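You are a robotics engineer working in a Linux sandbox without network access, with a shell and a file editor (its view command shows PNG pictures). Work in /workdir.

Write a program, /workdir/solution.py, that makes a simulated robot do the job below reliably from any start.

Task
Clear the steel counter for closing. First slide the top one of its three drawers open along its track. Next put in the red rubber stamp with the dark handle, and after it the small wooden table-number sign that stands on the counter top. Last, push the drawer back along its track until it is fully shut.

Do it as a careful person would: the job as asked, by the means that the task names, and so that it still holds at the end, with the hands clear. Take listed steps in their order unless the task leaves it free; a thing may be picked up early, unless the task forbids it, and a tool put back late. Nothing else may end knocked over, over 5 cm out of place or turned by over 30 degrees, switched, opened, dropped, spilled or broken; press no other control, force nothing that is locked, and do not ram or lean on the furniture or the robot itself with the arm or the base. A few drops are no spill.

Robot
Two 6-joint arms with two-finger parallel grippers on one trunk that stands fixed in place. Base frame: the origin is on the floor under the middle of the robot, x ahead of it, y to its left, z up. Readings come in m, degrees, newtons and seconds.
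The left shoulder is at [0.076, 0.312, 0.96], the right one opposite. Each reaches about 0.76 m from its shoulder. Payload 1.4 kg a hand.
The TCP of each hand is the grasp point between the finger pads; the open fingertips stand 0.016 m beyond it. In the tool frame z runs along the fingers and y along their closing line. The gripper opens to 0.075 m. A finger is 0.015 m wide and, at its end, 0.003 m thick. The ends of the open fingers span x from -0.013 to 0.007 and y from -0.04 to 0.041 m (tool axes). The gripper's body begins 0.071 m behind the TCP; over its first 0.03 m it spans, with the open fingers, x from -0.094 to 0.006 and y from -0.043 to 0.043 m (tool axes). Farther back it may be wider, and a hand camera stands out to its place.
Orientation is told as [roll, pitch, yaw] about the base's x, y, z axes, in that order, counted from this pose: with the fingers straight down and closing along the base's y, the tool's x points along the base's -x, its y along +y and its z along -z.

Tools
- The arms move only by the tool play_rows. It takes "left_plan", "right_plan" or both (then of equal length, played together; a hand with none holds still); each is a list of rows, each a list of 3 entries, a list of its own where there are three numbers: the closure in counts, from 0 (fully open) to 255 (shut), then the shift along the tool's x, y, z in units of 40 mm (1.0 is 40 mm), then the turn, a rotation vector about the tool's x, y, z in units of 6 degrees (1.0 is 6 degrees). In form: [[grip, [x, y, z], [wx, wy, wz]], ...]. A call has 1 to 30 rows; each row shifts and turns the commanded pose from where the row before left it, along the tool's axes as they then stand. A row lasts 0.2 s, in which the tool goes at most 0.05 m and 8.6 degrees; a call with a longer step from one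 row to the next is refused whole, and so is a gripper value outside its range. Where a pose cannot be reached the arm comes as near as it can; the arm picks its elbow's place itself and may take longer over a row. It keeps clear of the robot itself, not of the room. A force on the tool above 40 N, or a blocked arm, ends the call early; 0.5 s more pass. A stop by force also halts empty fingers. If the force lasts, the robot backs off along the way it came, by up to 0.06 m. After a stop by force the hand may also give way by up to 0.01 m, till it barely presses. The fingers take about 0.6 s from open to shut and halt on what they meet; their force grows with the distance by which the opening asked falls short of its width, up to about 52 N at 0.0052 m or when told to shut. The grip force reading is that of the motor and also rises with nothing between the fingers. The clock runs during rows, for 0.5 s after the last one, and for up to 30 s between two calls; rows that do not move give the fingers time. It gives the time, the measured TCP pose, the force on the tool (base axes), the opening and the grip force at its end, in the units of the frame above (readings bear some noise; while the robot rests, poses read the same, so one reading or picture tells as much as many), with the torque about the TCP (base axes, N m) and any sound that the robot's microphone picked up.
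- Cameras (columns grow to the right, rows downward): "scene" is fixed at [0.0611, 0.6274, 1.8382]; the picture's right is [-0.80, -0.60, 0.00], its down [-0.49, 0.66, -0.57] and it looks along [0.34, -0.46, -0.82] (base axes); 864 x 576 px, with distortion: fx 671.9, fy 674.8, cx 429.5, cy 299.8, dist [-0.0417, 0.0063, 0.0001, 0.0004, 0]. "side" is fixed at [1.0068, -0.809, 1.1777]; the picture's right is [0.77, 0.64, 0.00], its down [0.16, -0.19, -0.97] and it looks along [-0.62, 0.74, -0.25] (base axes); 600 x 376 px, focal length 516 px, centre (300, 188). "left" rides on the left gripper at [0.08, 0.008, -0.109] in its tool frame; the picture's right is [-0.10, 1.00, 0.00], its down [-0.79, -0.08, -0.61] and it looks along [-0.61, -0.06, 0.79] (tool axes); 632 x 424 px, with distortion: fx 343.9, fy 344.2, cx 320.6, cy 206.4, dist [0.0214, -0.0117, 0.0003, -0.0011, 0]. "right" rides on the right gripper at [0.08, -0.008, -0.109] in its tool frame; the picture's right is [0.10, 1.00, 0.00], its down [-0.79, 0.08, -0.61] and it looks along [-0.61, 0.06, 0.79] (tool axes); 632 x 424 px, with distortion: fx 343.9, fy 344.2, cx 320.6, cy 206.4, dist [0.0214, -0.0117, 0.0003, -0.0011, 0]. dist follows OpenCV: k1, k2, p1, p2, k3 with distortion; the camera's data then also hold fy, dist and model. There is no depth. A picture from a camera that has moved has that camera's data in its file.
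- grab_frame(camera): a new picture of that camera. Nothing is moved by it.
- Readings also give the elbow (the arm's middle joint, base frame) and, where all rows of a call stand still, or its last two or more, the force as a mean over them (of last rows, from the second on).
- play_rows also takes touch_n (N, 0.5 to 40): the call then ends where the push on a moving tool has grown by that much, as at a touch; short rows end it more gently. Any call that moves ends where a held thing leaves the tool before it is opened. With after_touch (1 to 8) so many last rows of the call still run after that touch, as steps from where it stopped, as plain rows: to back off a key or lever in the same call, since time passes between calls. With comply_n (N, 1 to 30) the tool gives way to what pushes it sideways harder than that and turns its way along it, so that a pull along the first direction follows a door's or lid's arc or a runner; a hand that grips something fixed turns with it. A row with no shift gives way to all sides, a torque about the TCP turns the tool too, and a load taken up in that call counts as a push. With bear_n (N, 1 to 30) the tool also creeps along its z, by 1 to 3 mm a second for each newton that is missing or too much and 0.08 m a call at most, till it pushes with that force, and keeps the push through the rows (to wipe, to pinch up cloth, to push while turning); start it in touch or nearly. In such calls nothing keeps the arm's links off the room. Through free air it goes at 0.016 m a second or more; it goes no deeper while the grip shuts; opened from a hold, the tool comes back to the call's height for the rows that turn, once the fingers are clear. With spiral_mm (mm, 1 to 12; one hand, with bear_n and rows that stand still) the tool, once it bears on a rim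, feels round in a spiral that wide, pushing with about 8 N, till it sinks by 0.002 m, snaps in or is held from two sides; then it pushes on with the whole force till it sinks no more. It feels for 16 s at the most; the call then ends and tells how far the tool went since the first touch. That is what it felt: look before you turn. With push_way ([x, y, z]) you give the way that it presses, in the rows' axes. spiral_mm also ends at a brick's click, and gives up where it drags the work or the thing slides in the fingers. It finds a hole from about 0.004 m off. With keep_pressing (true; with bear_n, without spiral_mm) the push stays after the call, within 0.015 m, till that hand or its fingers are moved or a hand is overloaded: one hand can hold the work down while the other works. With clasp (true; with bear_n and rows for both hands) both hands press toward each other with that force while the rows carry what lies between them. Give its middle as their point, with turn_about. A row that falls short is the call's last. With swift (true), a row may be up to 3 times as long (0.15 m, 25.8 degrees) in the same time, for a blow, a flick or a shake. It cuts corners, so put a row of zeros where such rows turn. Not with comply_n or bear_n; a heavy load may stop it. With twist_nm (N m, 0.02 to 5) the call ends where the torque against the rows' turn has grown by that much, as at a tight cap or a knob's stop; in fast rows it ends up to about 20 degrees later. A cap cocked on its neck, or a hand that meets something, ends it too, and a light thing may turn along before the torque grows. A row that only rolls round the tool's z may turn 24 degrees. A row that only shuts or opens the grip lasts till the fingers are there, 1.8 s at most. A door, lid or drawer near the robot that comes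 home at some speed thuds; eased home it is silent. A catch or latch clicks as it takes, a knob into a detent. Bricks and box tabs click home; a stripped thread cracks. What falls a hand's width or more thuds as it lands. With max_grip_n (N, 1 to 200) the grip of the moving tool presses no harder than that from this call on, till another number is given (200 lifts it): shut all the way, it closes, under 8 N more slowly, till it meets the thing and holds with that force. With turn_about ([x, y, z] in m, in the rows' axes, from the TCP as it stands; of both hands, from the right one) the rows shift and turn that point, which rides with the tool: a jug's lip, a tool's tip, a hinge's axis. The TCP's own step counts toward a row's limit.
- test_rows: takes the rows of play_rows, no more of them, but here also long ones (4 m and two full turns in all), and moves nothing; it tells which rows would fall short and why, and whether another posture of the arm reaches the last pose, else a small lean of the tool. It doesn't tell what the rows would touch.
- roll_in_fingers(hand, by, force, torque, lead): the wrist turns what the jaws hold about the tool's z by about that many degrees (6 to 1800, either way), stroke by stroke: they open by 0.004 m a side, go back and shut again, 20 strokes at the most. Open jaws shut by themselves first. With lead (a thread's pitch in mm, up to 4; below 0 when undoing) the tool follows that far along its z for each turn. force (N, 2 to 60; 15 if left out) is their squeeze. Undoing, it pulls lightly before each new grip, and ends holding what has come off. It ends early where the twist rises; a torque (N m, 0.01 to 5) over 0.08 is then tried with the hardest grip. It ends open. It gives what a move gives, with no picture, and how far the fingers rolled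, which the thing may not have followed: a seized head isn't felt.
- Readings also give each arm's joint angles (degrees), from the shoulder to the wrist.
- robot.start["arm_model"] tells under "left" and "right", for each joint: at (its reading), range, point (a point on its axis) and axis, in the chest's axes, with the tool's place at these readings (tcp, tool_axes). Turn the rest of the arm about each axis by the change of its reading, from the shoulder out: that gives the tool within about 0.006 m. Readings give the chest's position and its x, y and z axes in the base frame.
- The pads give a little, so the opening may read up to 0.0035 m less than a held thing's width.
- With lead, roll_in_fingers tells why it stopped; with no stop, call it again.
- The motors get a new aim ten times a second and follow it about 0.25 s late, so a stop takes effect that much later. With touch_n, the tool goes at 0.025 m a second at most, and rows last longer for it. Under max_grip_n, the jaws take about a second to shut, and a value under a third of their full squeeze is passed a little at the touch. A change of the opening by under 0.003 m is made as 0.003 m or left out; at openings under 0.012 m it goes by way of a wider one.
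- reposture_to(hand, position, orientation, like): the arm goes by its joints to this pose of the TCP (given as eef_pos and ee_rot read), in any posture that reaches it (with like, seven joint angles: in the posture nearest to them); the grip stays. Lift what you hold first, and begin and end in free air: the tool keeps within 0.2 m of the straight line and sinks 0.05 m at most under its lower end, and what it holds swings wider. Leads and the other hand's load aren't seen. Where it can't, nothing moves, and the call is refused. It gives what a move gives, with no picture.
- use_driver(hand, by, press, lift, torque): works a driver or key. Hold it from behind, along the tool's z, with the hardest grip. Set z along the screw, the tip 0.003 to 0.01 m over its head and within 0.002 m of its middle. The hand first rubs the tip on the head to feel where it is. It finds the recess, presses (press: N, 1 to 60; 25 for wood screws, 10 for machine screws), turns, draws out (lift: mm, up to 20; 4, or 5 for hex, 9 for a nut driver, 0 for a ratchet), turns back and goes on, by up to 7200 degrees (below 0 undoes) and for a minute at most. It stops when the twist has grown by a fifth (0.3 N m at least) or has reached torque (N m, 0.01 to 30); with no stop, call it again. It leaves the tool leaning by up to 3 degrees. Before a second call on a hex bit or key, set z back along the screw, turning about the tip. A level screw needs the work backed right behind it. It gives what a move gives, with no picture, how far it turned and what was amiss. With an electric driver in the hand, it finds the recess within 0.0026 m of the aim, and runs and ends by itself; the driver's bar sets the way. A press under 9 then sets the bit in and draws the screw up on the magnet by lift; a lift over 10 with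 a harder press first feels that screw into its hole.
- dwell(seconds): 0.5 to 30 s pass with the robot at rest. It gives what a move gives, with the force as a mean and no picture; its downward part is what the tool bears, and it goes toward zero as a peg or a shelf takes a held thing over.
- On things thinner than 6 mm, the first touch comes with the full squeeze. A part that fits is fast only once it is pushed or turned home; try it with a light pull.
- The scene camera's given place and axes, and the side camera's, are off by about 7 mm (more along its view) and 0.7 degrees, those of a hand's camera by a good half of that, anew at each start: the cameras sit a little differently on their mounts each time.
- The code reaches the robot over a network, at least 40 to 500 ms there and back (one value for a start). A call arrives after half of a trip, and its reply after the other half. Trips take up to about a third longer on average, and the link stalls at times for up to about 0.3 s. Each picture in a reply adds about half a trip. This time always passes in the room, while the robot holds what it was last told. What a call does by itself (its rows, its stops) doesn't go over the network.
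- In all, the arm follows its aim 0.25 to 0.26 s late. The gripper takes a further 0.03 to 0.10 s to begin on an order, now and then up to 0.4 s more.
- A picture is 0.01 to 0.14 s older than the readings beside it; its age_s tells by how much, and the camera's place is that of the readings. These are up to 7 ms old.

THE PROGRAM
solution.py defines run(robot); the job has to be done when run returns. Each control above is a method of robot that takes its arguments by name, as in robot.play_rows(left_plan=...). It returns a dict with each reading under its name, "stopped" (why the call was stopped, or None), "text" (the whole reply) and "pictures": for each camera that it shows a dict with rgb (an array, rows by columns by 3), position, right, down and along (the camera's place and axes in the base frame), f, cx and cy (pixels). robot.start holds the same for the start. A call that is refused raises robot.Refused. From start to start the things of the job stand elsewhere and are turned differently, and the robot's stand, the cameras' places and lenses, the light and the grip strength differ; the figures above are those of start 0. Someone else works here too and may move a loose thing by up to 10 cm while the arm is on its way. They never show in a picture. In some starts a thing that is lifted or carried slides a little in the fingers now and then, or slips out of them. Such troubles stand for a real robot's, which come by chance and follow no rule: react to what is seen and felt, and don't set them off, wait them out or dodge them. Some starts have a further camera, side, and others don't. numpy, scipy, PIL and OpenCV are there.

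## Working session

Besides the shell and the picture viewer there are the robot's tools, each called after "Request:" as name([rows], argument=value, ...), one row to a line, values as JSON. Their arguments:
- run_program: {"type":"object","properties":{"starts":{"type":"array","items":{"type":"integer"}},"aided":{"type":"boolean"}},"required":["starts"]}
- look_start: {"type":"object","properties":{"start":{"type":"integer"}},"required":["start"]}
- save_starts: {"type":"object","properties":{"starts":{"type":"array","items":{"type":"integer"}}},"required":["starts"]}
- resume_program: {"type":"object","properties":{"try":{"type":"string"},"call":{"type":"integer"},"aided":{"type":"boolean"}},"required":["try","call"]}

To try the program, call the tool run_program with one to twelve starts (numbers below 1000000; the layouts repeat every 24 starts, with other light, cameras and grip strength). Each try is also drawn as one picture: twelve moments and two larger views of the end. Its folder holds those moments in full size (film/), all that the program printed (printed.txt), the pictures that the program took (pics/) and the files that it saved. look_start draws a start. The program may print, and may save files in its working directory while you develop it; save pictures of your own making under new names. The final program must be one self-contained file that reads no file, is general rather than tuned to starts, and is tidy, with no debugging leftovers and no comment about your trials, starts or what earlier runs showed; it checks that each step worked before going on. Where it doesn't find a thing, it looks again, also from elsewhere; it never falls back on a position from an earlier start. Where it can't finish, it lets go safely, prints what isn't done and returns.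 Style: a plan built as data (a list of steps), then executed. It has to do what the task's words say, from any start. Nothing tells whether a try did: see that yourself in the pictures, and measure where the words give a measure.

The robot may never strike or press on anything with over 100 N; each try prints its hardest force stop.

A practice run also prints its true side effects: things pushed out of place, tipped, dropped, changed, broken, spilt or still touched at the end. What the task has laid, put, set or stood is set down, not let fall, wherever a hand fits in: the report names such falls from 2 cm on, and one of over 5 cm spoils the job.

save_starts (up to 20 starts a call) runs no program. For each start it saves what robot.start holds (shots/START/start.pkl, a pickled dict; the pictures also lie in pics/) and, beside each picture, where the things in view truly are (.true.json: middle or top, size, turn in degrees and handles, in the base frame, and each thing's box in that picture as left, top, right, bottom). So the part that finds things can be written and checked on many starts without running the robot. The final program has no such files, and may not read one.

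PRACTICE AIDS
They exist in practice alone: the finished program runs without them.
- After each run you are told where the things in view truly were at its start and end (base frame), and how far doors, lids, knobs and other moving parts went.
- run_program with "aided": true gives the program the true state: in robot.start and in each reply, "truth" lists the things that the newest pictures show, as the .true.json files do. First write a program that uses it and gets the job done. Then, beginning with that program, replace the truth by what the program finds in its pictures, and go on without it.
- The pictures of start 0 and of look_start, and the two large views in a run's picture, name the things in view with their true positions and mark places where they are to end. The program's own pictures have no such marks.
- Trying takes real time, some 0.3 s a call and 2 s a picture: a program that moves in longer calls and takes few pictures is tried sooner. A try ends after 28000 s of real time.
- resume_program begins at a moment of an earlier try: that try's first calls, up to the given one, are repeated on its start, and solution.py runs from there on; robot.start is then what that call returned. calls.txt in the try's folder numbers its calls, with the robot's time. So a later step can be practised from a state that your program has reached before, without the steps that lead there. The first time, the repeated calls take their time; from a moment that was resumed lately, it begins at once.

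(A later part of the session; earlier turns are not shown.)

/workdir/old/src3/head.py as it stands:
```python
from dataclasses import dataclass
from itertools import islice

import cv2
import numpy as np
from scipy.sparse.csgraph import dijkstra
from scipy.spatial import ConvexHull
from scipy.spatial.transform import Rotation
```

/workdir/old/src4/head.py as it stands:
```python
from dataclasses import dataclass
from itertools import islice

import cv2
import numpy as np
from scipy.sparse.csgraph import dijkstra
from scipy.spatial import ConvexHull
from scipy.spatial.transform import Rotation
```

Request:
run_program(starts=[45,9,88,70,86,50,51,52,53,55], aided=true)

```text
start 45: the program ran to its end; ended at 275 s after 126 calls; force stops 0; side effects: none; picture: runs/012_start45/film.png
truly, at the start (base frame, m): top counter drawer middle [0.601, 0.393, 0.744], slid to 0.0 (shut 0.0, open 0.46); paid stamp middle [0.584, 0.286, 0.916], turned 133.0 degrees; table number middle [0.426, 0.348, 0.921], turned -150.0 degrees; dish cloth middle [0.472, 0.747, 0.897], its own corners [[0.574, 0.737, 0.891], [0.456, 0.716, 0.881], [0.361, 0.787, 0.881], [0.573, 0.807, 0.881]], 34% lying open; dish cloth middle [0.65, 0.661, 0.898], its own corners [[0.695, 0.764, 0.881], [0.651, 0.692, 0.881], [0.659, 0.621, 0.881], [0.74, 0.649, 0.881]], 27% lying open
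truly, at the end (base frame, m): top counter drawer middle [0.601, 0.393, 0.744], slid to 0.0 (shut 0.0, open 0.46); paid stamp middle [0.555, 0.341, 0.749], turned 0.0 degrees; table number middle [0.5, 0.414, 0.754], turned -173.0 degrees; dish cloth middle [0.472, 0.747, 0.897], its own corners [[0.574, 0.737, 0.891], [0.456, 0.716, 0.881], [0.361, 0.787, 0.881], [0.573, 0.807, 0.881]], 34% lying open
truly, parts that move: top counter drawer slides from 0 (shut) to 460 (open) mm: 0 at the start, 0 to 390.1 on the way, 0 at the end; middle counter drawer slides from 0 (shut) to 460 (open) mm: 0 at the start, 0 to 0 on the way, 0 at the end; calculator clear key slides from 0 (shut) to 2 (open) mm: -0 at the start, -0 to -0 on the way, -0 at the end; calculator one key slides from 0 (shut) to 2 (open) mm: -0 at the start, -0 to -0 on the way, -0 at the end; calculator zero key slides from 0 (shut) to 2 (open) mm: -0 at the start, -0 to -0 on the way, -0 at the end; calculator two key slides from 0 (shut) to 2 (open) mm: -0 at the start, -0 to -0 on the way, -0 at the end; calculator four key slides from 0 (shut) to 2 (open) mm: -0 at the start, -0 to -0 on the way, -0 at the end; calculator divide key slides from 0 (shut) to 2 (open) mm: -0 at the start, -0 to -0 on the way, -0 at the end
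The stamp and the sign are in the top drawer, and it is shut.

start 9: the program ran to its end; ended at 289 s after 115 calls; force stops 0; side effects: none; picture: runs/012_start9/film.png
truly, at the start (base frame, m): top counter drawer middle [0.551, 0.343, 0.744], slid to 0.0 (shut 0.0, open 0.46); paid stamp middle [0.493, 0.16, 0.916], turned 125.0 degrees; table number middle [0.405, 0.138, 0.921], turned -140.0 degrees; dish cloth middle [0.422, 0.697, 0.897], its own corners [[0.524, 0.687, 0.891], [0.406, 0.666, 0.881], [0.311, 0.737, 0.881], [0.523, 0.757, 0.881]], 34% lying open; dish cloth middle [0.6, 0.611, 0.898], its own corners [[0.645, 0.714, 0.881], [0.601, 0.642, 0.881], [0.609, 0.571, 0.881], [0.69, 0.599, 0.881]], 27% lying open; middle counter drawer middle [0.551, 0.337, 0.544], slid to 0.0 (shut 0.0, open 0.46)
truly, at the end (base frame, m): top counter drawer middle [0.551, 0.343, 0.744], slid to 0.0 (shut 0.0, open 0.46); paid stamp middle [0.421, 0.41, 0.749], turned 137.0 degrees; table number middle [0.503, 0.395, 0.754], turned -113.0 degrees; dish cloth middle [0.422, 0.697, 0.897], its own corners [[0.524, 0.687, 0.891], [0.406, 0.666, 0.881], [0.311, 0.737, 0.881], [0.523, 0.757, 0.881]], 34% lying open
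truly, parts that move: top counter drawer slides from 0 (shut) to 460 (open) mm: 0 at the start, 0 to 390.8 on the way, 0 at the end; middle counter drawer slides from 0 (shut) to 460 (open) mm: 0 at the start, 0 to 0 on the way, 0 at the end
The stamp and the sign are in the top drawer, and it is shut.

start 88: the program ran to its end; ended at 458 s after 144 calls; force stops 0; side effects: none; picture: runs/012_start88/film.png
truly, at the start (base frame, m): top counter drawer middle [0.632, -0.077, 0.744], slid to 0.0 (shut 0.0, open 0.46); paid stamp middle [0.518, -0.008, 0.916], turned -42.0 degrees; table number middle [0.445, -0.048, 0.921], turned 151.0 degrees; dish cloth middle [0.792, 0.265, 0.897], its own corners [[0.856, 0.186, 0.891], [0.759, 0.255, 0.881], [0.741, 0.372, 0.881], [0.905, 0.236, 0.881]], 34% lying open
truly, at the end (base frame, m): top counter drawer middle [0.632, -0.077, 0.744], slid to 0.0 (shut 0.0, open 0.46); paid stamp middle [0.658, -0.285, 0.749], turned -127.0 degrees; table number middle [0.49, -0.071, 0.764], turned 137.0 degrees
truly, parts that move: top counter drawer slides from 0 (shut) to 460 (open) mm: 0 at the start, 0 to 199.4 on the way, 0 at the end; middle counter drawer slides from 0 (shut) to 460 (open) mm: 0 at the start, 0 to 0 on the way, 0 at the end; calculator clear key slides from 0 (shut) to 2 (open) mm: -0 at the start, -0 to -0 on the way, -0 at the end; calculator zero key slides from 0 (shut) to 2 (open) mm: -0 at the start, -0 to -0 on the way, -0 at the end; calculator one key slides from 0 (shut) to 2 (open) mm: -0 at the start, -0 to -0 on the way, -0 at the end; left takeaway cupboard door turns from 0 (shut) to 100 (open) degrees: 0 at the start, 0 to 0 on the way, 0 at the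 end
The stamp and the sign are in the top drawer, and it is shut.

start 70: the program ran to its end; ended at 247 s after 115 calls; force stops 0; side effects: none; picture: runs/012_start70/film.png
truly, at the start (base frame, m): top counter drawer middle [0.703, 0.206, 0.744], slid to 0.0 (shut 0.0, open 0.46); paid stamp middle [0.472, 0.158, 0.916], turned -84.0 degrees; table number middle [0.513, 0.283, 0.921], turned -46.0 degrees
truly, at the end (base frame, m): top counter drawer middle [0.703, 0.206, 0.744], slid to -0.0 (shut 0.0, open 0.46); paid stamp middle [0.661, 0.213, 0.749], turned -118.0 degrees; table number middle [0.607, 0.274, 0.754], turned -46.0 degrees
truly, parts that move: top counter drawer slides from 0 (shut) to 460 (open) mm: 0 at the start, 0 to 305.1 on the way, -0 at the end; middle counter drawer slides from 0 (shut) to 460 (open) mm: 0 at the start, 0 to 0 on the way, 0 at the end; calculator clear key slides from 0 (shut) to 2 (open) mm: -0 at the start, -0 to -0 on the way, -0 at the end
The stamp and the sign are in the top drawer, and it is shut.

start 86: the program ran to its end; ended at 280 s after 69 calls; force stops 0; side effects: none; picture: runs/012_start86/film.png
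truly, at the start (base frame, m): top counter drawer middle [0.703, 0.065, 0.744], slid to 0.0 (shut 0.0, open 0.46); paid stamp middle [0.455, 0.052, 0.916], turned 65.0 degrees; table number middle [0.488, 0.146, 0.921], turned 141.0 degrees
truly, at the end (base frame, m): top counter drawer middle [0.494, -0.144, 0.744], slid to 0.2947 (shut 0.0, open 0.46); paid stamp middle [0.455, 0.052, 0.916], turned 65.0 degrees; inside of the top counter drawer top [0.549, -0.089, 0.713], turned 135.0 degrees; table number middle [0.488, 0.146, 0.921], turned 141.0 degrees
truly, parts that move: top counter drawer slides from 0 (shut) to 460 (open) mm: 0 at the start, 0 to 294.7 on the way, 294.7 at the end; middle counter drawer slides from 0 (shut) to 460 (open) mm: 0 at the start, 0 to 0 on the way, 0 at the end; calculator clear key slides from 0 (shut) to 2 (open) mm: -0 at the start, -0 to -0 on the way, -0 at the end
put the stamp into the drawer: the stamp has moved
put the stamp into the drawer: the stamp has moved
put the stamp into the drawer: the stamp has moved
put the stamp into the drawer: the stamp has moved
put the stamp into the drawer: the stamp has moved
put the stamp into the drawer: the stamp has moved
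put the stamp into the drawer: the stamp has moved
Not done: put the stamp into the drawer; put the sign into the drawer; push the drawer shut; draw the hands clear.

start 50: the program ran to its end; ended at 320 s after 146 calls; force stops 0; side effects: none; picture: runs/012_start50/film.png
truly, at the start (base frame, m): top counter drawer middle [0.601, 0.393, 0.744], slid to 0.0 (shut 0.0, open 0.46); paid stamp middle [0.638, 0.2, 0.916], turned -117.0 degrees; table number middle [0.391, 0.265, 0.921], turned -102.0 degrees; dish cloth middle [0.472, 0.747, 0.897], its own corners [[0.574, 0.737, 0.891], [0.456, 0.716, 0.881], [0.361, 0.787, 0.881], [0.573, 0.807, 0.881]], 34% lying open
truly, at the end (base frame, m): top counter drawer middle [0.601, 0.393, 0.744], slid to 0.0 (shut 0.0, open 0.46); paid stamp middle [0.572, 0.354, 0.749], turned -163.0 degrees; table number middle [0.496, 0.395, 0.754], turned -180.0 degrees; dish cloth middle [0.472, 0.747, 0.897], its own corners [[0.574, 0.737, 0.891], [0.456, 0.716, 0.881], [0.361, 0.787, 0.881], [0.573, 0.807, 0.881]], 34% lying open
truly, parts that move: top counter drawer slides from 0 (shut) to 460 (open) mm: 0 at the start, 0 to 393.6 on the way, 0 at the end; middle counter drawer slides from 0 (shut) to 460 (open) mm: 0 at the start, 0 to 0 on the way, 0 at the end; calculator zero key slides from 0 (shut) to 2 (open) mm: -0 at the start, -0 to -0 on the way, -0 at the end; calculator divide key slides from 0 (shut) to 2 (open) mm: -0 at the start, -0 to -0 on the way, -0 at the end; calculator two key slides from 0 (shut) to 2 (open) mm: -0 at the start, -0 to -0 on the way, -0 at the end
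put the sign into the drawer: the sign has moved
The stamp and the sign are in the top drawer, and it is shut.

start 51: the program ran to its end; ended at 267 s after 117 calls; force stops 0; side effects: none; picture: runs/012_start51/film.png
truly, at the start (base frame, m): top counter drawer middle [0.551, 0.343, 0.744], slid to 0.0 (shut 0.0, open 0.46); paid stamp middle [0.539, 0.281, 0.916], turned 153.0 degrees; table number middle [0.43, 0.236, 0.921], turned 154.0 degrees; dish cloth middle [0.422, 0.697, 0.897], its own corners [[0.524, 0.687, 0.891], [0.406, 0.666, 0.881], [0.311, 0.737, 0.881], [0.523, 0.757, 0.881]], 34% lying open; dish cloth middle [0.6, 0.611, 0.898], its own corners [[0.645, 0.714, 0.881], [0.601, 0.642, 0.881], [0.609, 0.571, 0.881], [0.69, 0.599, 0.881]], 27% lying open; middle counter drawer middle [0.551, 0.337, 0.544], slid to 0.0 (shut 0.0, open 0.46)
truly, at the end (base frame, m): top counter drawer middle [0.551, 0.343, 0.744], slid to 0.0 (shut 0.0, open 0.46); paid stamp middle [0.514, 0.314, 0.749], turned 44.0 degrees; table number middle [0.441, 0.406, 0.754], turned 166.0 degrees; dish cloth middle [0.422, 0.697, 0.897], its own corners [[0.524, 0.687, 0.891], [0.406, 0.666, 0.881], [0.311, 0.737, 0.881], [0.523, 0.757, 0.881]], 34% lying open
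truly, parts that move: top counter drawer slides from 0 (shut) to 460 (open) mm: 0 at the start, 0 to 391.7 on the way, 0 at the end; middle counter drawer slides from 0 (shut) to 460 (open) mm: 0 at the start, 0 to 0 on the way, 0 at the end; calculator one key slides from 0 (shut) to 2 (open) mm: -0 at the start, -0 to -0 on the way, -0 at the end; calculator zero key slides from 0 (shut) to 2 (open) mm: -0 at the start, -0 to -0 on the way, -0 at the end; calculator two key slides from 0 (shut) to 2 (open) mm: -0 at the start, -0 to -0 on the way, -0 at the end; calculator divide key slides from 0 (shut) to 2 (open) mm: -0 at the start, -0 to -0 on the way, -0 at the end; calculator three key slides from 0 (shut) to 2 (open) mm: -0 at the start, -0 to -0 on the way, -0 at the end; calculator equals key slides from 0 (shut) to 2 (open) mm: -0 at the start, -0 to -0 on the way, -0 at the end
The stamp and the sign are in the top drawer, and it is shut.

start 52: the program ran to its end; ended at 302 s after 122 calls; force stops 0; side effects: none; picture: runs/012_start52/film.png
truly, at the start (base frame, m): top counter drawer middle [0.551, 0.343, 0.744], slid to 0.0 (shut 0.0, open 0.46); paid stamp middle [0.455, 0.24, 0.916], turned -92.0 degrees; table number middle [0.398, 0.144, 0.921], turned -94.0 degrees; dish cloth middle [0.422, 0.697, 0.897], its own corners [[0.524, 0.687, 0.891], [0.406, 0.666, 0.881], [0.311, 0.737, 0.881], [0.523, 0.757, 0.881]], 34% lying open; dish cloth middle [0.6, 0.611, 0.898], its own corners [[0.645, 0.714, 0.881], [0.601, 0.642, 0.881], [0.609, 0.571, 0.881], [0.69, 0.599, 0.881]], 27% lying open; middle counter drawer middle [0.551, 0.337, 0.544], slid to 0.0 (shut 0.0, open 0.46)
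truly, at the end (base frame, m): top counter drawer middle [0.551, 0.343, 0.744], slid to 0.0 (shut 0.0, open 0.46); paid stamp middle [0.418, 0.418, 0.749], turned -83.0 degrees; table number middle [0.512, 0.383, 0.754], turned -112.0 degrees; dish cloth middle [0.422, 0.697, 0.897], its own corners [[0.524, 0.687, 0.891], [0.406, 0.666, 0.881], [0.311, 0.737, 0.881], [0.523, 0.757, 0.881]], 34% lying open
truly, parts that move: top counter drawer slides from 0 (shut) to 460 (open) mm: 0 at the start, 0 to 393 on the way, 0 at the end; middle counter drawer slides from 0 (shut) to 460 (open) mm: 0 at the start, 0 to 0 on the way, 0 at the end
The stamp and the sign are in the top drawer, and it is shut.

start 53: the program ran to its end; ended at 326 s after 129 calls; force stops 0; side effects: none; picture: runs/012_start53/film.png
truly, at the start (base frame, m): top counter drawer middle [0.601, 0.393, 0.744], slid to 0.0 (shut 0.0, open 0.46); paid stamp middle [0.557, 0.276, 0.916], turned 178.0 degrees; table number middle [0.452, 0.351, 0.921], turned 94.0 degrees; dish cloth middle [0.472, 0.747, 0.897], its own corners [[0.574, 0.737, 0.891], [0.456, 0.716, 0.881], [0.361, 0.787, 0.881], [0.573, 0.807, 0.881]], 34% lying open; dish cloth middle [0.65, 0.661, 0.898], its own corners [[0.695, 0.764, 0.881], [0.651, 0.692, 0.881], [0.659, 0.621, 0.881], [0.74, 0.649, 0.881]], 27% lying open
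truly, at the end (base frame, m): top counter drawer middle [0.601, 0.393, 0.744], slid to -0.0 (shut 0.0, open 0.46); paid stamp middle [0.55, 0.378, 0.749], turned 104.0 degrees; table number middle [0.496, 0.433, 0.754], turned 84.0 degrees; dish cloth middle [0.472, 0.747, 0.897], its own corners [[0.574, 0.737, 0.891], [0.456, 0.716, 0.881], [0.361, 0.787, 0.881], [0.573, 0.807, 0.881]], 34% lying open
truly, parts that move: top counter drawer slides from 0 (shut) to 460 (open) mm: 0 at the start, 0 to 396.4 on the way, -0 at the end; middle counter drawer slides from 0 (shut) to 460 (open) mm: 0 at the start, 0 to 0 on the way, 0 at the end; calculator clear key slides from 0 (shut) to 2 (open) mm: -0 at the start, -0 to -0 on the way, -0 at the end; calculator one key slides from 0 (shut) to 2 (open) mm: -0 at the start, -0 to -0 on the way, -0 at the end; calculator zero key slides from 0 (shut) to 2 (open) mm: -0 at the start, -0 to -0 on the way, -0 at the end; calculator two key slides from 0 (shut) to 2 (open) mm: -0 at the start, -0 to -0 on the way, -0 at the end; calculator four key slides from 0 (shut) to 2 (open) mm: -0 at the start, -0 to -0 on the way, -0 at the end
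The stamp and the sign are in the top drawer, and it is shut.

start 55: the program ran to its end; ended at 334 s after 144 calls; force stops 1, the hardest at 40 N; side effects: none; picture: runs/012_start55/film.png
truly, at the start (base frame, m): top counter drawer middle [0.601, 0.393, 0.744], slid to 0.0 (shut 0.0, open 0.46); paid stamp middle [0.486, 0.19, 0.916], turned 73.0 degrees; table number middle [0.482, 0.295, 0.921], turned -70.0 degrees; dish cloth middle [0.472, 0.747, 0.897], its own corners [[0.574, 0.737, 0.891], [0.456, 0.716, 0.881], [0.361, 0.787, 0.881], [0.573, 0.807, 0.881]], 34% lying open; dish cloth middle [0.65, 0.661, 0.898], its own corners [[0.695, 0.764, 0.881], [0.651, 0.692, 0.881], [0.659, 0.621, 0.881], [0.74, 0.649, 0.881]], 27% lying open
truly, at the end (base frame, m): top counter drawer middle [0.601, 0.393, 0.744], slid to 0.0 (shut 0.0, open 0.46); paid stamp middle [0.577, 0.505, 0.749], turned 86.0 degrees; table number middle [0.497, 0.409, 0.754], turned -93.0 degrees; dish cloth middle [0.472, 0.747, 0.897], its own corners [[0.574, 0.737, 0.891], [0.456, 0.716, 0.881], [0.361, 0.787, 0.881], [0.573, 0.807, 0.881]], 34% lying open
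truly, parts that move: top counter drawer slides from 0 (shut) to 460 (open) mm: 0 at the start, 0 to 389.6 on the way, 0 at the end; middle counter drawer slides from 0 (shut) to 460 (open) mm: 0 at the start, 0 to 0 on the way, 0 at the end
push the drawer shut: the drawer still stands open
The stamp and the sign are in the top drawer, and it is shut.
```

```bash
cd /workdir && ls && wc -l src/*.py && cat runs/012_start86/printed.txt | head -50 && ls runs/012_start86
```

```text
ba.pkl
ba.py
build.sh
buildf.sh
ca.pkl
ca.txt
cb.pkl
cb.txt
cont.pkl
dbg.py
dev.py
ex1.py
ex2.py
ex3.py
f1.py
f2.py
f3.py
fault.py
geo1.py
geo2.py
held.pkl
j1.py
j2.py
j3.py
j4.py
k1.py
kin.py
lib.py
m2.py
mont.py
mv.py
mv2.py
old
pics
rec.py
runs
rv.py
shots
solution.py
src
start0
summ.py
t1.py
t10.py
t11.py
t12.py
t13.py
t14.py
t15.py
t16.py
t17.py
t18.py
t19.py
t2.py
t20.py
t21.py
t22.py
t23.py
t24.py
t25.py
t26.py
t27.py
t28.py
t29.py
t3.py
t4.py
t5.py
t6.py
t7.py
t8.py
t9.py
tr.py
v1.py
v2.py
v3.py
v4.py
v5.py
v6.py
v7.py
v8.py
v9.py
va.pkl
vb.pkl
view
  167 src/a_geom.py
  151 src/b_view.py
  189 src/c_arm.py
   82 src/d_counter.py
  177 src/e_lines.py
  163 src/f_things.py
   76 src/g_contents.py
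  132 src/h_hand.py
    9 src/head.py
  219 src/i_plan.py
  132 src/j_room.py
  360 src/k_job.py
 1857 total
put the stamp into the drawer: the stamp has moved
put the stamp into the drawer: the stamp has moved
put the stamp into the drawer: the stamp has moved
put the stamp into the drawer: the stamp has moved
put the stamp into the drawer: the stamp has moved
put the stamp into the drawer: the stamp has moved
put the stamp into the drawer: the stamp has moved
Not done: put the stamp into the drawer; put the sign into the drawer; push the drawer shut; draw the hands clear.
calls.txt
dbg.txt
film
film.png
log.pkl
pics
printed.txt
solution.py
views.pkl
```

```bash
cd /workdir && cat src/head.py src/k_job.py
```

```text
from dataclasses import dataclass
from itertools import islice

import cv2
import numpy as np
from scipy.spatial import ConvexHull
from scipy.spatial.transform import Rotation


# ---------------------------------------------------------------- the steps

WIDE_OPEN = 0.40
THING_GRIP, BAR_GRIP = 30, 200  # newtons
HARDEST_PUSH = 0.045  # how far the soft arm's aim may run ahead of a drawer that has stopped


def nearest_hand(room, point):
    return min(room.hands.values(), key=lambda hand: norm(point - hand.arm.base))


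def find_counter(room):
    """Finds the counter in the fixed pictures and confirms it from near by."""
    if room.belief:
        clear_hands(room)
    for place in counter_candidates([room.take_picture(name)[0] for name in room.fixed])[:3]:
        room.belief = Belief(place)
        for name in room.fixed + list(room.hands):
            room.look(name)
        counter = room.belief.counter
        hand = nearest_hand(room, place_of(counter, [0, -0.4, BAR_Z]))
        views = [room.look_at(hand, place_of(counter, [0, FRONT, BAR_Z - 0.02]), turned(counter, side), distance)
                 for side, distance in (([0, -1, 0.35], 0.36), ([-0.4, -1, 0.6], 0.3))]
        if np.mean([view.quality for view in views if view and view.quality] or [0]) > 0.23:
            return
    raise Setback("the counter isn't found")


def take_handle(room, goal):
    """Grips the top drawer's handle in a way that lets it slide to the goal; gives the hand and its grip."""
    belief = room.belief
    plans = [(*plan_bar_grip(hand, belief.counter, belief.slid, goal), hand) for hand in room.hands.values()]
    grade, grip, hand = max(plans, key=lambda plan: plan[0])
    if grade < -0.1:
        raise Setback("no hand reaches the handle all the way")
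    room.park(room.other(hand))
    hand.travel(belief.drawer @ backed(grip, BAR_STANDOFF), room.solids(hand), BAR_OPENING)
    room.look(hand.name)
    hand.settle(belief.drawer @ backed(grip, BAR_STANDOFF))
    hand.reach(belief.drawer @ grip)
    hand.set_grip(0, max_grip_n=BAR_GRIP)
    check_handle(hand)
    return hand


def check_handle(hand):
    if abs(hand.opening - BAR_WIDTH) > 0.004:
        raise Setback("the handle isn't between the fingers")


def slide(room, hand, goal, step):
    """Moves the held drawer toward a goal; tells why the move ended early, or None."""
    belief, before = room.belief, hand.now[:3, 3]
    outward = turned(belief.counter, OUTWARD)
    sideways = hand.lag - (hand.lag @ outward) * outward
    why = hand.line(shifted(hand.now, (goal - belief.slid) * outward - sideways), step)
    held = abs(hand.opening - BAR_WIDTH) < 0.004
    belief.set_slid(np.clip(belief.slid + (hand.now[:3, 3] - before) @ outward, 0, TRAVEL), 0.005 if held else 0.08)
    check_handle(hand)
    return why


def leave_handle(room, hand):
    hand.ease()
    hand.withdraw()
    room.look(hand.name)


def open_drawer(room):
    belief = room.belief
    goal = min(WIDE_OPEN, free_travel(belief.counter, 0.007))
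    hand = take_handle(room, goal)
    for short, step in ((0.01, 0.015), (0.0, 0.005), (0.0, 0.005)):
        if goal - belief.slid > 0.003:
            slide(room, hand, goal - short, step)
    leave_handle(room, hand)
    outward = turned(belief.counter, OUTWARD)
    for v, slant in ((-0.1, 0.3), (0.02, 1.0)):
        room.look_at(hand, place_of(belief.drawer, [-0.03, belief.slid + v, ROLL_TOP]), UP + slant * outward, 0.32)
    if belief.slid < goal - 0.03:
        raise Setback("the drawer hasn't come out far enough")


def calibrate_arms(room):
    """Has each hand look at the open drawer, which shows many edges, till the errors of its arm are known."""
    belief = room.belief
    for hand in room.hands.values():
        for share, side in ((0.15, [-0.6, -0.6, 1]), (0.8, [-1, 0.3, 0.7]), (0.7, [-0.5, 0, 1])) * 2:
            if not belief.is_calibrated(hand.name):
                room.park(room.other(hand))
                target = place_of(belief.counter, [-0.13, -share * belief.slid, RIM])
                room.look_at(hand, target, turned(belief.counter, side), 0.4)
                belief.enough_edges *= 0.85


def viewpoints(room, places, distance):
    """Surveys one picture after another: the fixed ones, then places (counter's frame) by hand from several sides."""
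    clear_hands(room)
    for name in room.fixed:
        yield room.survey(name)
    for swing in (0, 0.9, -0.9):
        for place in places:
            target = place_of(room.belief.counter, place)
            for hand in sorted(room.hands.values(), key=lambda hand: norm(target - hand.arm.base)):
                room.park(room.other(hand))
                view = room.look_at(hand, target, UP + 0.6 * rot(2, swing) @ unit((hand.arm.base - target) * [1, 1, 0]), distance)
                if view:
                    yield view
                    break


def find_thing(room, thing):
    places = [[-0.1, 0.15, TOP + 0.04], [0.05, 0.2, TOP + 0.04], [-0.1, 0.32, TOP + 0.04]]
    places += [[-0.05, -0.08, ROLL_TOP]] * thing.may_lie
    if thing.pose is not None:
        places.insert(0, place_of(inverse(room.belief.counter), thing.centre))
    if not any(thing in view.things for view in viewpoints(room, places, 0.32)):
        thing.may_lie, thing.level = True, None
        raise Setback(f"the {thing.name} isn't in sight")


def choose_transfer(room, thing, later):
    """Plans a transfer that spares the room which a later thing needs; looks further into the drawer if it is tight."""
    views = viewpoints(room, [[u, -0.05, ROLL_TOP] for u in (-0.1, 0.09)], 0.28)
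    for good_enough in (0.2, 0.05, -0.05):
        clear_hands(room)
        if later and later.level == TOP:
            level, thing.level = thing.level, None
            following = plan_transfer(room, later)
            thing.level = level
            transfer = plan_transfer(room, thing, following.needed_room())
        else:
            following = transfer = plan_transfer(room, thing)
        if transfer.grade > good_enough and (following.grade > good_enough or good_enough < 0):
            return transfer
        list(islice(views, 4))
    raise Setback(f"no hand can take the {thing.name} to a free place in the drawer")


def pick_up(room, transfer):
    """Closes in on the thing in stages, with a look at each, then grips and lifts it."""
    hand, thing, hold = transfer.hand, transfer.thing, transfer.hold
    room.park(room.other(hand))
    before = thing.centre
    room.look_at(hand, before, UP + 0.5 * unit((hand.arm.base - before) * [1, 1, 0]), 0.28)
    if norm(thing.centre - before) > 0.03:
        raise Setback(f"the {thing.name} has moved")
    transfer.adjust()
    hand.travel(backed(transfer.grasp, FAR_STANDOFF), room.solids(hand), hold.opening(SPARE_TO_TAKE))
    for standoff, allowed in ((NEAR_STANDOFF, 0.03), (0.0, 0.012)):
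        before = thing.centre
        if thing not in room.survey(hand.name).things and norm(before - thing.lost_at) > 0.015:
            thing.lost_at = before
            raise Setback(f"the {thing.name} doesn't show where it was")
        if norm(thing.centre - before) > allowed:
            raise Setback(f"the {thing.name} has moved")
        transfer.adjust()
        if transfer.grade < -0.1:
            raise Setback(f"there is no room round the {thing.name}")
        hand.reach(backed(transfer.grasp, standoff))
    hand.set_grip(0, max_grip_n=THING_GRIP)
    if not hold.width - 0.008 < hand.opening < hold.width + 0.004:
        raise Setback(f"the fingers have missed the {thing.name}")
    transfer.take()
    room.transfer, before = transfer, place_of(transfer.in_hand, hold.point)
    hand.line(shifted(hand.now, (CARRY_LEVEL - transfer.taken_from) * UP), 0.01)
    check_load(room)
    if norm(place_of(transfer.in_hand, hold.point) - before) > 0.015:
        put_back(room)
        raise Setback(f"the {thing.name} has slid in the fingers")


def check_load(room):
    """Makes sure that the thing is still held, and sees how it sits in the fingers."""
    transfer = room.transfer
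    hand, thing = transfer.hand, transfer.thing
    if hand.opening < 0.005:
        room.transfer, thing.may_lie = None, True
        hand.load = hand.load[:0]
        raise Setback(f"the {thing.name} has slipped out of the fingers")
    view, screens = room.look(hand.name), room.screens(thing, FLOOR)
    upward, play = hand.now[2, :3], np.array([0.005, 0.001, 0.005, 0.1, 0.2])

    def poses(x):
        """From rows of [shift in the tool's axes, swing between the pads, turn about the vertical]."""
        return hand.now @ nudge(np.c_[x[:, :3], x[:, 3:4] * [0, 1, 0] + x[:, 4:] * upward]) @ transfer.in_hand

    to_beat = max(0.3, thing.shape.match(view, poses(np.zeros((1, 5))), 0.0008, screens)[0] + 0.03)
    for sag, scale in ((0.0, np.array([1, 1, 1, 0.1, 1])), (0.055, np.array([5, 1, 5, 3, 1]))):
        steps = play * np.minimum(scale, 1.5)
        seeds = RNG.normal(size=(600, 5)) * steps * 1.5 * RNG.random((600, 1))
        seeds[:, :3] -= RNG.random((600, 1)) * sag * upward
        T, match = thing.shape.fit(view, poses, seeds, steps * 250, play * scale, screens)
        if match > to_beat and unscreened(view.eye, apply(T, thing.shape.skin), screens).mean() > 0.7:
            transfer.hold_at(inverse(hand.now) @ T)
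        to_beat = max(to_beat, match) + 0.08


def check_way(room, why):
    """Makes sure after a move that the held thing can still go to its spot."""
    transfer = room.transfer
    check_load(room)
    transfer.adjust()
    if why or transfer.grade < -0.12:
        raise Setback(f"the {transfer.thing.name} can't go on: {why or 'there is no room for it'}")


def set_down(room):
    """Carries the held thing over the drawer, lowers it onto its spot and lets go."""
    transfer = room.transfer
    hand, thing = transfer.hand, transfer.thing
    transfer.adjust()
    if transfer.grade < 0.05 or transfer.misses:
        transfer.choose()
    if transfer.grade < -0.12 or transfer.misses > 2:
        put_back(room)
        raise Setback(f"there is no place for the {thing.name} as it is held")
    check_way(room, hand.travel(transfer.way_in[0], room.solids(hand), may_stop=True))
    above, low, _, _ = transfer.way_in
    trail = [above]
    try:
        check_way(room, hand.settle(above, 0.004) or hand.line(low, 0.015))
        _, low, hover, spot = transfer.way_in
        trail.append(low)
        why = hand.settle(low, 0.003) or hand.line(hover, 0.006) or hand.settle(hover) or hand.touch_down(spot[2, 3])
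        if hand.now[2, 3] > spot[2, 3] + min(0.009 + 0.005 * transfer.misses, 0.018) or hand.opening < 0.005:
            transfer.spared = np.vstack([transfer.spared, transfer.choice[2:4]])
            transfer.misses += 1
            hand.line(hover, 0.006)
            check_way(room, why or "it doesn't get down")
    except Setback:
        for T in reversed(trail):
            hand.line(T, 0.01)
        raise
    let_go(room, transfer.level)
    if thing not in room.survey(hand.name).things:
        thing.may_lie = True
        find_thing(room, thing)


def let_go(room, level):
    transfer, room.transfer = room.transfer, None
    hand, thing = transfer.hand, transfer.thing
    thing.pose, thing.level, thing.last_level = hand.now @ transfer.in_hand, level, level
    hand.load, hand.way_out = hand.load[:0], transfer.hold.opening(SPARE_TO_LEAVE)
    hand.withdraw()


def put_in(room, name, later=None):
    thing = room.things[name]
    if not room.transfer:
        find_thing(room, thing)
        if thing.level == TOP:
            pick_up(room, choose_transfer(room, thing, room.things.get(later)))
    if room.transfer:
        set_down(room)
    if thing.level == TOP or apply(thing.pose, thing.shape.vertices)[:, 2].max() > UNDERSIDE:
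        raise Setback(f"the {name} isn't inside the drawer")


def shut_drawer(room):
    """Eases the drawer home and presses on till its catch takes."""
    belief = room.belief
    hand = take_handle(room, 0.0)
    if belief.slid > 0.04:
        slide(room, hand, 0.03, 0.012)
    why, inward = slide(room, hand, 0.0, 0.004), -turned(belief.counter, OUTWARD)
    for _ in range(15):
        is_home = "click" in hand.heard or hand.lag @ inward > HARDEST_PUSH
        why = why or slide(room, hand, belief.slid - 0.005, 0.004)
        if why or is_home:
            break
    leave_handle(room, hand)
    counter = belief.counter
    room.look_at(hand, place_of(counter, [-0.1, FRONT, BAR_Z]), turned(counter, [-0.6, -1, 0.6]), 0.25)
    if belief.slid > 0.004:
        raise Setback("the drawer still stands open")


def put_back(room):
    """Sets a thing that is still held down where it was taken."""
    transfer = room.transfer
    if transfer:
        hand, level = transfer.hand, transfer.taken_from
        spot = shifted(transfer.rest, level * UP) @ inverse(transfer.in_hand)
        above = shifted(spot, (CARRY_LEVEL - level) * UP)
        is_away = norm((spot - hand.now)[:2, 3]) > 0.03
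        if is_away and (hand.travel(above, room.solids(hand), may_stop=True) or hand.settle(above)):
            check_load(room)
            raise Setback("the way back is blocked")
        hand.line(shifted(spot, 0.008 * UP), 0.008)
        hand.touch_down(spot[2, 3])
        let_go(room, level)


def put_down_here(room):
    """Sets a thing that is still held down on what is under it."""
    if room.transfer:
        hand = room.transfer.hand
        for _ in range(20):
            before = hand.now[2, 3]
            if hand.line(shifted(hand.now, -0.02 * UP), 0.005) or before - hand.now[2, 3] < 0.005:
                break
        hand.ease()
        let_go(room, None)


def clear_hands(room):
    for hand in room.hands.values():
        room.park(hand)


# ---------------------------------------------------------------- the plan

@dataclass
class Step:
    title: str
    action: callable
    arguments: tuple = ()
    attempts: int = 3


PLAN = [
    Step("find the counter", find_counter, attempts=2),
    Step("slide the top drawer open", open_drawer),
    Step("calibrate the arms", calibrate_arms),
    Step("put the stamp into the drawer", put_in, ("stamp", "sign"), attempts=7),
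    Step("put the sign into the drawer", put_in, ("sign",), attempts=7),
    Step("push the drawer shut", shut_drawer),
    Step("draw the hands clear", clear_hands),
]
RETREAT = [
    Step("put back what is held", put_back),
    Step("put down what is held", put_down_here),
    Step("draw the hands clear", clear_hands),
]


def carry_out(room, step):
    """Tries a step till it has worked or its attempts are used up; tells whether it has worked."""
    for _ in range(step.attempts):
        try:
            for hand in room.hands.values():
                hand.withdraw()
            step.action(room, *step.arguments)
            return True
        except (Setback, room.robot.Refused) as setback:
            print(f"{step.title}: {setback}")
    return False


def run(robot):
    room = Room(robot)
    for done, step in enumerate(PLAN):
        if not carry_out(room, step):
            for way_out in RETREAT:
                carry_out(room, way_out)
            print("Not done: " + "; ".join(left.title for left in PLAN[done:]) + ".")
            return
    print("The stamp and the sign are in the top drawer, and it is shut.")
```

```bash
cd /workdir && cat src/f_things.py src/j_room.py
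```

```text
# ---------------------------------------------------------------- the things
# A thing's frame: in the middle of its sole, with x along its long side and z up.

def block(x, y, low, high):
    return grid([-x / 2, x / 2], [-y / 2, y / 2], [low, high])


def lathed(sides, *rings):
    angles = np.arange(sides) * 2 * np.pi / sides
    return np.array([[r * np.cos(a), r * np.sin(a), z] for r, z in rings for a in angles])


class Shape:
    """A thing made of convex parts, each red or not."""

    def __init__(self, *parts):
        self.vertices = np.vstack([np.zeros(3), *(vertices for vertices, _ in parts)])
        self.middle = (self.vertices.min(0) + self.vertices.max(0)) / 2
        self.corners = [(vertices.min(0), vertices.max(0)) for vertices, _ in parts]
        self.is_red = np.array([red for _, red in parts])
        self.planes, rows = [], []
        for part, (vertices, _) in enumerate(parts):
            hull = ConvexHull(vertices)
            self.planes.append(np.unique(hull.equations.round(5), axis=0).T)
            for a, others in enumerate(hull.neighbors):
                for b in others[others > a]:
                    normals = hull.equations[[a, b], :3]
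                    ends = vertices[np.intersect1d(hull.simplices[a], hull.simplices[b])]
                    if normals[0] @ normals[1] < 0.999:
                        points = line_points(*ends, 0.007)
                        run = unit(np.cross(*normals)) * norm(ends[1] - ends[0]) / len(points)
                        rows += [np.r_[point, run, normals.ravel(), part] for point in points]
        self.points, self.runs, *self.normals, part = np.split(np.array(rows), [3, 6, 9, 12], 1)
        self.part = part[:, 0].astype(int)
        self.skin = np.vstack([self.vertices[:17], self.points[::5]])

    def outline(self, eyes):
        """The edge points on the outline from each eye: eye's index, point's index, sense of rotation."""
        first, second = (eyes @ n.T > dot(n, self.points) for n in self.normals)
        which, index = np.nonzero(first != second)
        free = np.ones(len(which), bool)
        for part, planes in enumerate(self.planes):
            start, end = (eyes @ planes[:3] + planes[3])[which], (self.points @ planes[:3] + planes[3])[index]
            at = start / (start - end + 1e-9)
            enter, leave = np.where(start > end, at, 0).max(1), np.where(start < end, at, np.inf).min(1)
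            is_backdrop = (enter > 1) & (self.is_red[self.part[index]] != self.is_red[part])
            free &= (self.part[index] == part) | (enter > leave) | is_backdrop
        return which[free], index[free], np.where(first[which, index], 1.0, -1.0)[free]

    def match(self, view, poses, blur, screens=()):
        """How well its outline lies on the picture at each pose, from 0 to 1; blur is in metres."""
        which, index, sense = self.outline(place_of(inverse(poses), view.eye))
        R = poses[which, :3, :3]
        points = np.einsum("nij,nj->ni", R, self.points[index]) + poses[which, :3, 3]
        pixels, depth = view.project(points)
        run = view.project(points + np.einsum("nij,nj->ni", R, self.runs[index]))[0] - pixels
        along = unit(run) * sense[:, None]
        inward = along[:, ::-1] * [1, -1]
        row, col, seen = view.cells(pixels)
        red, light = (m[row, col] for m in view.slope_map(blur * view.focal[0] / max(np.median(depth), 0.05)))
        redder, step = dot(red, inward), np.abs(dot(light, inward)) - np.abs(dot(light, along))
        dark = np.maximum(0.75 * step - 0.25 * dot(light, inward), -redder) - 0.5 * np.maximum(redder, 0)
        evidence = np.where(self.is_red[self.part[index]], 0.65 * redder + 0.35 * step, 0.8 * dark)
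        seen &= (depth > 0.02) & unscreened(view.eye, points, screens, -0.0015)
        evidence, length = np.where(seen, evidence, 0.15), norm(run) * np.where(seen, 1, 0.35)
        return np.bincount(which, evidence * length, len(poses)) / (np.bincount(which, length, len(poses)) + 1e-9)

    def resting(self, R):
        """The pose in which it rests on a level through the origin, its middle above that."""
        return pose(R, -(R @ self.middle) * [1, 1, 0] - (self.vertices @ R[2]).min() * UP)

    def fit(self, view, poses, seeds, steps, spreads, screens):
        """The best of the poses(x), held toward x = 0 by the spreads, and its match."""
        cloud = apply(poses(seeds[:30]), self.skin)
        screens = [solid for solid in screens if not unscreened(view.eye, cloud, [solid]).all()]
        for blur in (0.004, 0.002, 0.0008):
            def score(x):
                return self.match(view, poses(x), blur, screens) - 0.004 * dot(x / spreads, x / spreads)
            seeds, value = climb(score, seeds, np.array(steps) * blur, rounds=5, keep=10)
        return poses(seeds[:1])[0], value[0]


def red_patches(view, z, is_possible):
    """For each reddish patch of the picture that may be a thing on a level, points on that level."""
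    smooth = cv2.GaussianBlur(view.red, (0, 0), 1.2)
    size = int(0.09 * view.focal[0] / max(view.eye[2] - z, 0.15)) | 1
    excess = cv2.morphologyEx(smooth, cv2.MORPH_TOPHAT, np.ones((size, size), np.uint8))
    floor = np.maximum(0.12, 0.4 * cv2.dilate(excess, np.ones((size // 2, size // 2), np.uint8)))
    rows, cols = np.nonzero((excess > floor) & ~view.hidden)
    if not len(rows):
        return []
    points = view.on_level(np.c_[cols, rows], z + RNG.uniform(0.005, 0.04, len(rows)))
    possible = is_possible(points)
    mask = np.zeros(excess.shape, np.uint8)
    mask[rows[possible], cols[possible]] = 1
    labels = cv2.connectedComponents(mask)[1][rows, cols]
    area = (norm(points - view.eye) / view.focal[0]) ** 2 * possible
    weight = np.bincount(labels, area * np.minimum(excess[rows, cols], 0.6))
    return [points[labels == k] for k in np.argsort(-weight)[:5] if weight[k] > 2e-5]


def search(view, shape, rest, z, patch, screens, turn=np.pi):
    """The best pose of a thing on a level at a patch, turned up to so far from a resting pose, and its match."""
    def poses(x):
        return level_pose(x, z + x[:, 3]) @ rest

    near = patch[RNG.integers(len(patch), size=600), :2] + RNG.normal(size=(600, 2)) * 0.008
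    seeds = np.c_[near, RNG.uniform(-turn, turn, 600), np.zeros(600)]
    return shape.fit(view, poses, seeds, [2, 2, 25 * turn + 15, 0.7], [np.inf, np.inf, 2 * turn, 0.003], screens)


@dataclass
class Hold:
    """Where the jaws can take a thing, along which of its axes, and how far askew."""
    point: tuple
    axes: tuple
    width: float
    leeway: float
    merit: float = 1.0  # the best grade that it can get

    def opening(self, spare):
        return min(FULL_OPENING, self.width + spare)


@dataclass(eq=False)
class Thing:
    """A loose thing; its pose and the level that it rests on are known once it has been seen."""
    name: str
    shape: Shape
    holds: list
    lying: list  # the turns [about x, about y], in degrees, in which it lies when tipped over
    pose: np.ndarray = None
    level: float = None
    last_level: float = None
    may_lie: bool = False
    lost_at: np.ndarray = np.inf  # where a picture from near by last failed to show it

    @property
    def centre(self):
        return place_of(self.pose, self.shape.middle)

    def rests(self):
        turns = np.radians([(0, 0), *self.lying * self.may_lie])
        return [self.shape.resting(rot(0, x) @ rot(1, y)) for x, y in turns]

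    def solids(self):
        return [Box(low, high, self.pose) for low, high in self.shape.corners]


def make_stamp():
    shape = Shape((block(0.047, 0.027, 0.0035, 0.021), True),
                  (lathed(6, (0.0075, 0.021), (0.007, 0.044)), False),
                  (lathed(10, (0.007, 0.044), (0.0153, 0.058), (0.0112, 0.072)), False))
    holds = [Hold((0, 0, 0.058), (1, 1, 0), 0.03, 0.35), Hold((0, 0, 0.012), (0, 1, 0), 0.027, 0.35, 0.45),
             Hold((0, 0, 0.012), (1, 0, 0), 0.047, 0.3, 0.4)]
    return Thing("stamp", shape, holds, [(88, 0), (0, 90), (0, 102)])


def make_sign():
    shape = Shape((block(0.0635, 0.05, 0, 0.007), True), (block(0.059, 0.0125, 0.007, 0.083), True))
    holds = [Hold((0, 0, 0.062), (0, 1, 0), 0.0125, 0.6), Hold((0, 0, 0.056), (1, 0, 0), 0.059, 0.25, 0.45),
             Hold((0, 0, 0.035), (1, 0, 0), 0.059, 0.25, 0.35)]
    return Thing("sign", shape, holds, [(104, 0), (0, 91.7)])
# ---------------------------------------------------------------- the room as far as it is known

CLUTTER_TOP = TOP + 0.11  # how high other things may stand on the counter
SURE_MATCH = 0.37  # the least match of an outline that is believed


class Room:
    """What is known of the room, and the looking that keeps it up to date."""

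    def __init__(self, robot):
        self.robot = robot
        self.hands = {name: Hand(robot, name) for name in ("left", "right")}
        self.fixed = [name for name in ("scene", "side") if name in robot.start["pictures"]]
        self.things = {thing.name: thing for thing in (make_sign(), make_stamp())}
        self.contents = Contents()
        self.belief = None
        self.transfer = None  # set while a hand holds a thing

    def other(self, hand):
        return next(other for other in self.hands.values() if other is not hand)

    def furniture(self):
        return counter_boxes(self.belief.counter) + drawer_boxes(self.belief.drawer)

    def clutter(self):
        """The counter's top counts as taken, except round the things that are to be cleared from it."""
        counter = self.belief.counter
        places = [place_of(inverse(counter), t.centre) for t in self.things.values() if t.last_level == TOP]
        u, v, _ = np.max(places, 0) + 0.11 if places else (END, EDGE, 0)
        return [Box([u, EDGE, TOP], [LENGTH, BACK, CLUTTER_TOP], counter),
                Box([END, v, TOP], [LENGTH, BACK, CLUTTER_TOP], counter)]

    def standing(self, but=None):
        return [solid for t in self.things.values() if t.level and t is not but for solid in t.solids()]

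    def solids(self, hand, but=None):
        """All that a hand has to keep clear of."""
        counter, drawer = self.belief.counter, self.belief.drawer
        return (self.furniture() + other_handles(counter) + [handle_box(drawer)] + self.clutter()
                + self.standing(but) + self.contents.heaps(drawer) + [self.other(hand).bounds()])

    def take_picture(self, name):
        """A view with the robot masked, and its camera's true pose as a function of the camera's errors."""
        view = View(self.robot.grab_frame(camera=name)["pictures"][name])
        given = view.pose

        def fixed_camera(errors):
            return nudge(errors, given[:3, 3]) @ given

        camera = self.hands[name].camera(view) if name in self.hands else fixed_camera
        if self.belief:
            view.pose = camera(self.belief.mean[Belief.ERRORS[name]])
        for hand in self.hands.values():
            if hand.name != name:
                view.hide_spheres(*hand.spheres())
        return view, camera

    def look(self, name):
        """Takes a picture and corrects the estimates of the counter, the drawer and the arms by it."""
        if name in self.hands:
            hand = self.hands[name]
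            self.belief.forget_play(name, min(1, norm(hand.posture - hand.last_look) / 1.5))
            hand.last_look = hand.posture
        view, camera = self.take_picture(name)
        view.quality = self.belief.update(name, view, camera)
        for hand in self.hands.values():
            hand.arm.error = self.belief.mean[Belief.ERRORS[hand.name]][:9]
        return view

    def survey(self, name):
        """Looks, and notes what the picture shows of the things and of the drawer's contents."""
        view = self.look(name)
        view.things = [thing for thing in self.things.values() if self.spot(view, thing)]
        if view.quality > Belief.GOOD:
            self.contents.learn(view, self.belief.drawer, self.furniture() + self.standing())
        return view

    def ground(self, level):
        """The space in which things on a level may be."""
        if level == TOP:
            return Box([END, EDGE, TOP], [0.4, 0.55, TOP + 0.1], self.belief.counter)
        return Box([-HALF_INSIDE, INSIDE_V[0], FLOOR], [HALF_INSIDE, INSIDE_V[1], RIM], self.belief.drawer)

    def screens(self, thing, level):
        """What may hide a thing on a level."""
        return [solid for solid in self.furniture() + self.standing(but=thing) if solid.top > level + 0.002]

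    def sightings(self, view, thing, level):
        """Poses of a thing on a level that a picture allows, each with its match."""
        ground, screens = self.ground(level), self.screens(thing, level)

        def is_possible(points):
            return (ground.distance(points) < 0.04) & unscreened(view.eye, points, self.furniture(), 0.003)

        patches, fits = red_patches(view, level, is_possible), []
        if thing.level == level and view.shows(apply(thing.pose, thing.shape.skin)).any():
            patches.append(thing.centre[None])
            as_before = thing.shape.resting(thing.pose[:3, :3])
            T, match = search(view, thing.shape, as_before, level, patches[-1], screens, turn=0.1)
            fits.append((T, match + 0.02))
        fits += [search(view, thing.shape, rest, level, patch, screens) for patch in patches for rest in thing.rests()]
        for T, match in fits:
            skin, centre = apply(T, thing.shape.skin), place_of(T, thing.shape.middle)
            expected = thing.level == level and norm(centre - thing.centre) < 0.025
            shown = skin[view.shows(skin) & unscreened(view.eye, skin, screens)]
            if len(shown) > (0.35 if expected else 0.6) * len(skin) and ground.distance(centre[None])[0] < 0.005:
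                beyond = view.eye + 2 * (shown - view.eye)
                covers_other = unscreened(view.eye, beyond, self.standing(but=thing), -0.004).mean() < 0.4
                yield match + 0.07 * expected - 0.15 * covers_other - 0.04 * (T[2, 2] < 0.9), level, T

    def spot(self, view, thing):
        """Updates a thing's pose from a picture; tells whether it was seen."""
        levels = [thing.level] if thing.level else [TOP, FLOOR] if thing.may_lie else [TOP]
        found = [f for level in levels if view.eye[2] > level + 0.06 for f in self.sightings(view, thing, level)]
        match, level, T = max(found, key=lambda f: f[0], default=(0, None, None))
        if match > SURE_MATCH:
            thing.pose, thing.level, thing.last_level = T, level, level
        return match > SURE_MATCH

    def look_at(self, hand, target, side, distance):
        """Surveys a place with a hand's camera from about one side; None where the hand can't get there."""
        solids = self.solids(hand)
        grade, T = plan_look(hand, target, unit(side), distance, solids)
        if grade <= 0:
            return None
        hand.travel(T, solids, FULL_OPENING)
        return self.survey(hand.name)

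    def park(self, hand):
        """Takes a hand up and aside, out of the other's way and out of the fixed cameras' sight."""
        if np.abs(hand.posture - hand.parked).max() > 0.2:
            hand.travel(hand.arm.tool(hand.parked), self.solids(hand), FULL_OPENING)
```

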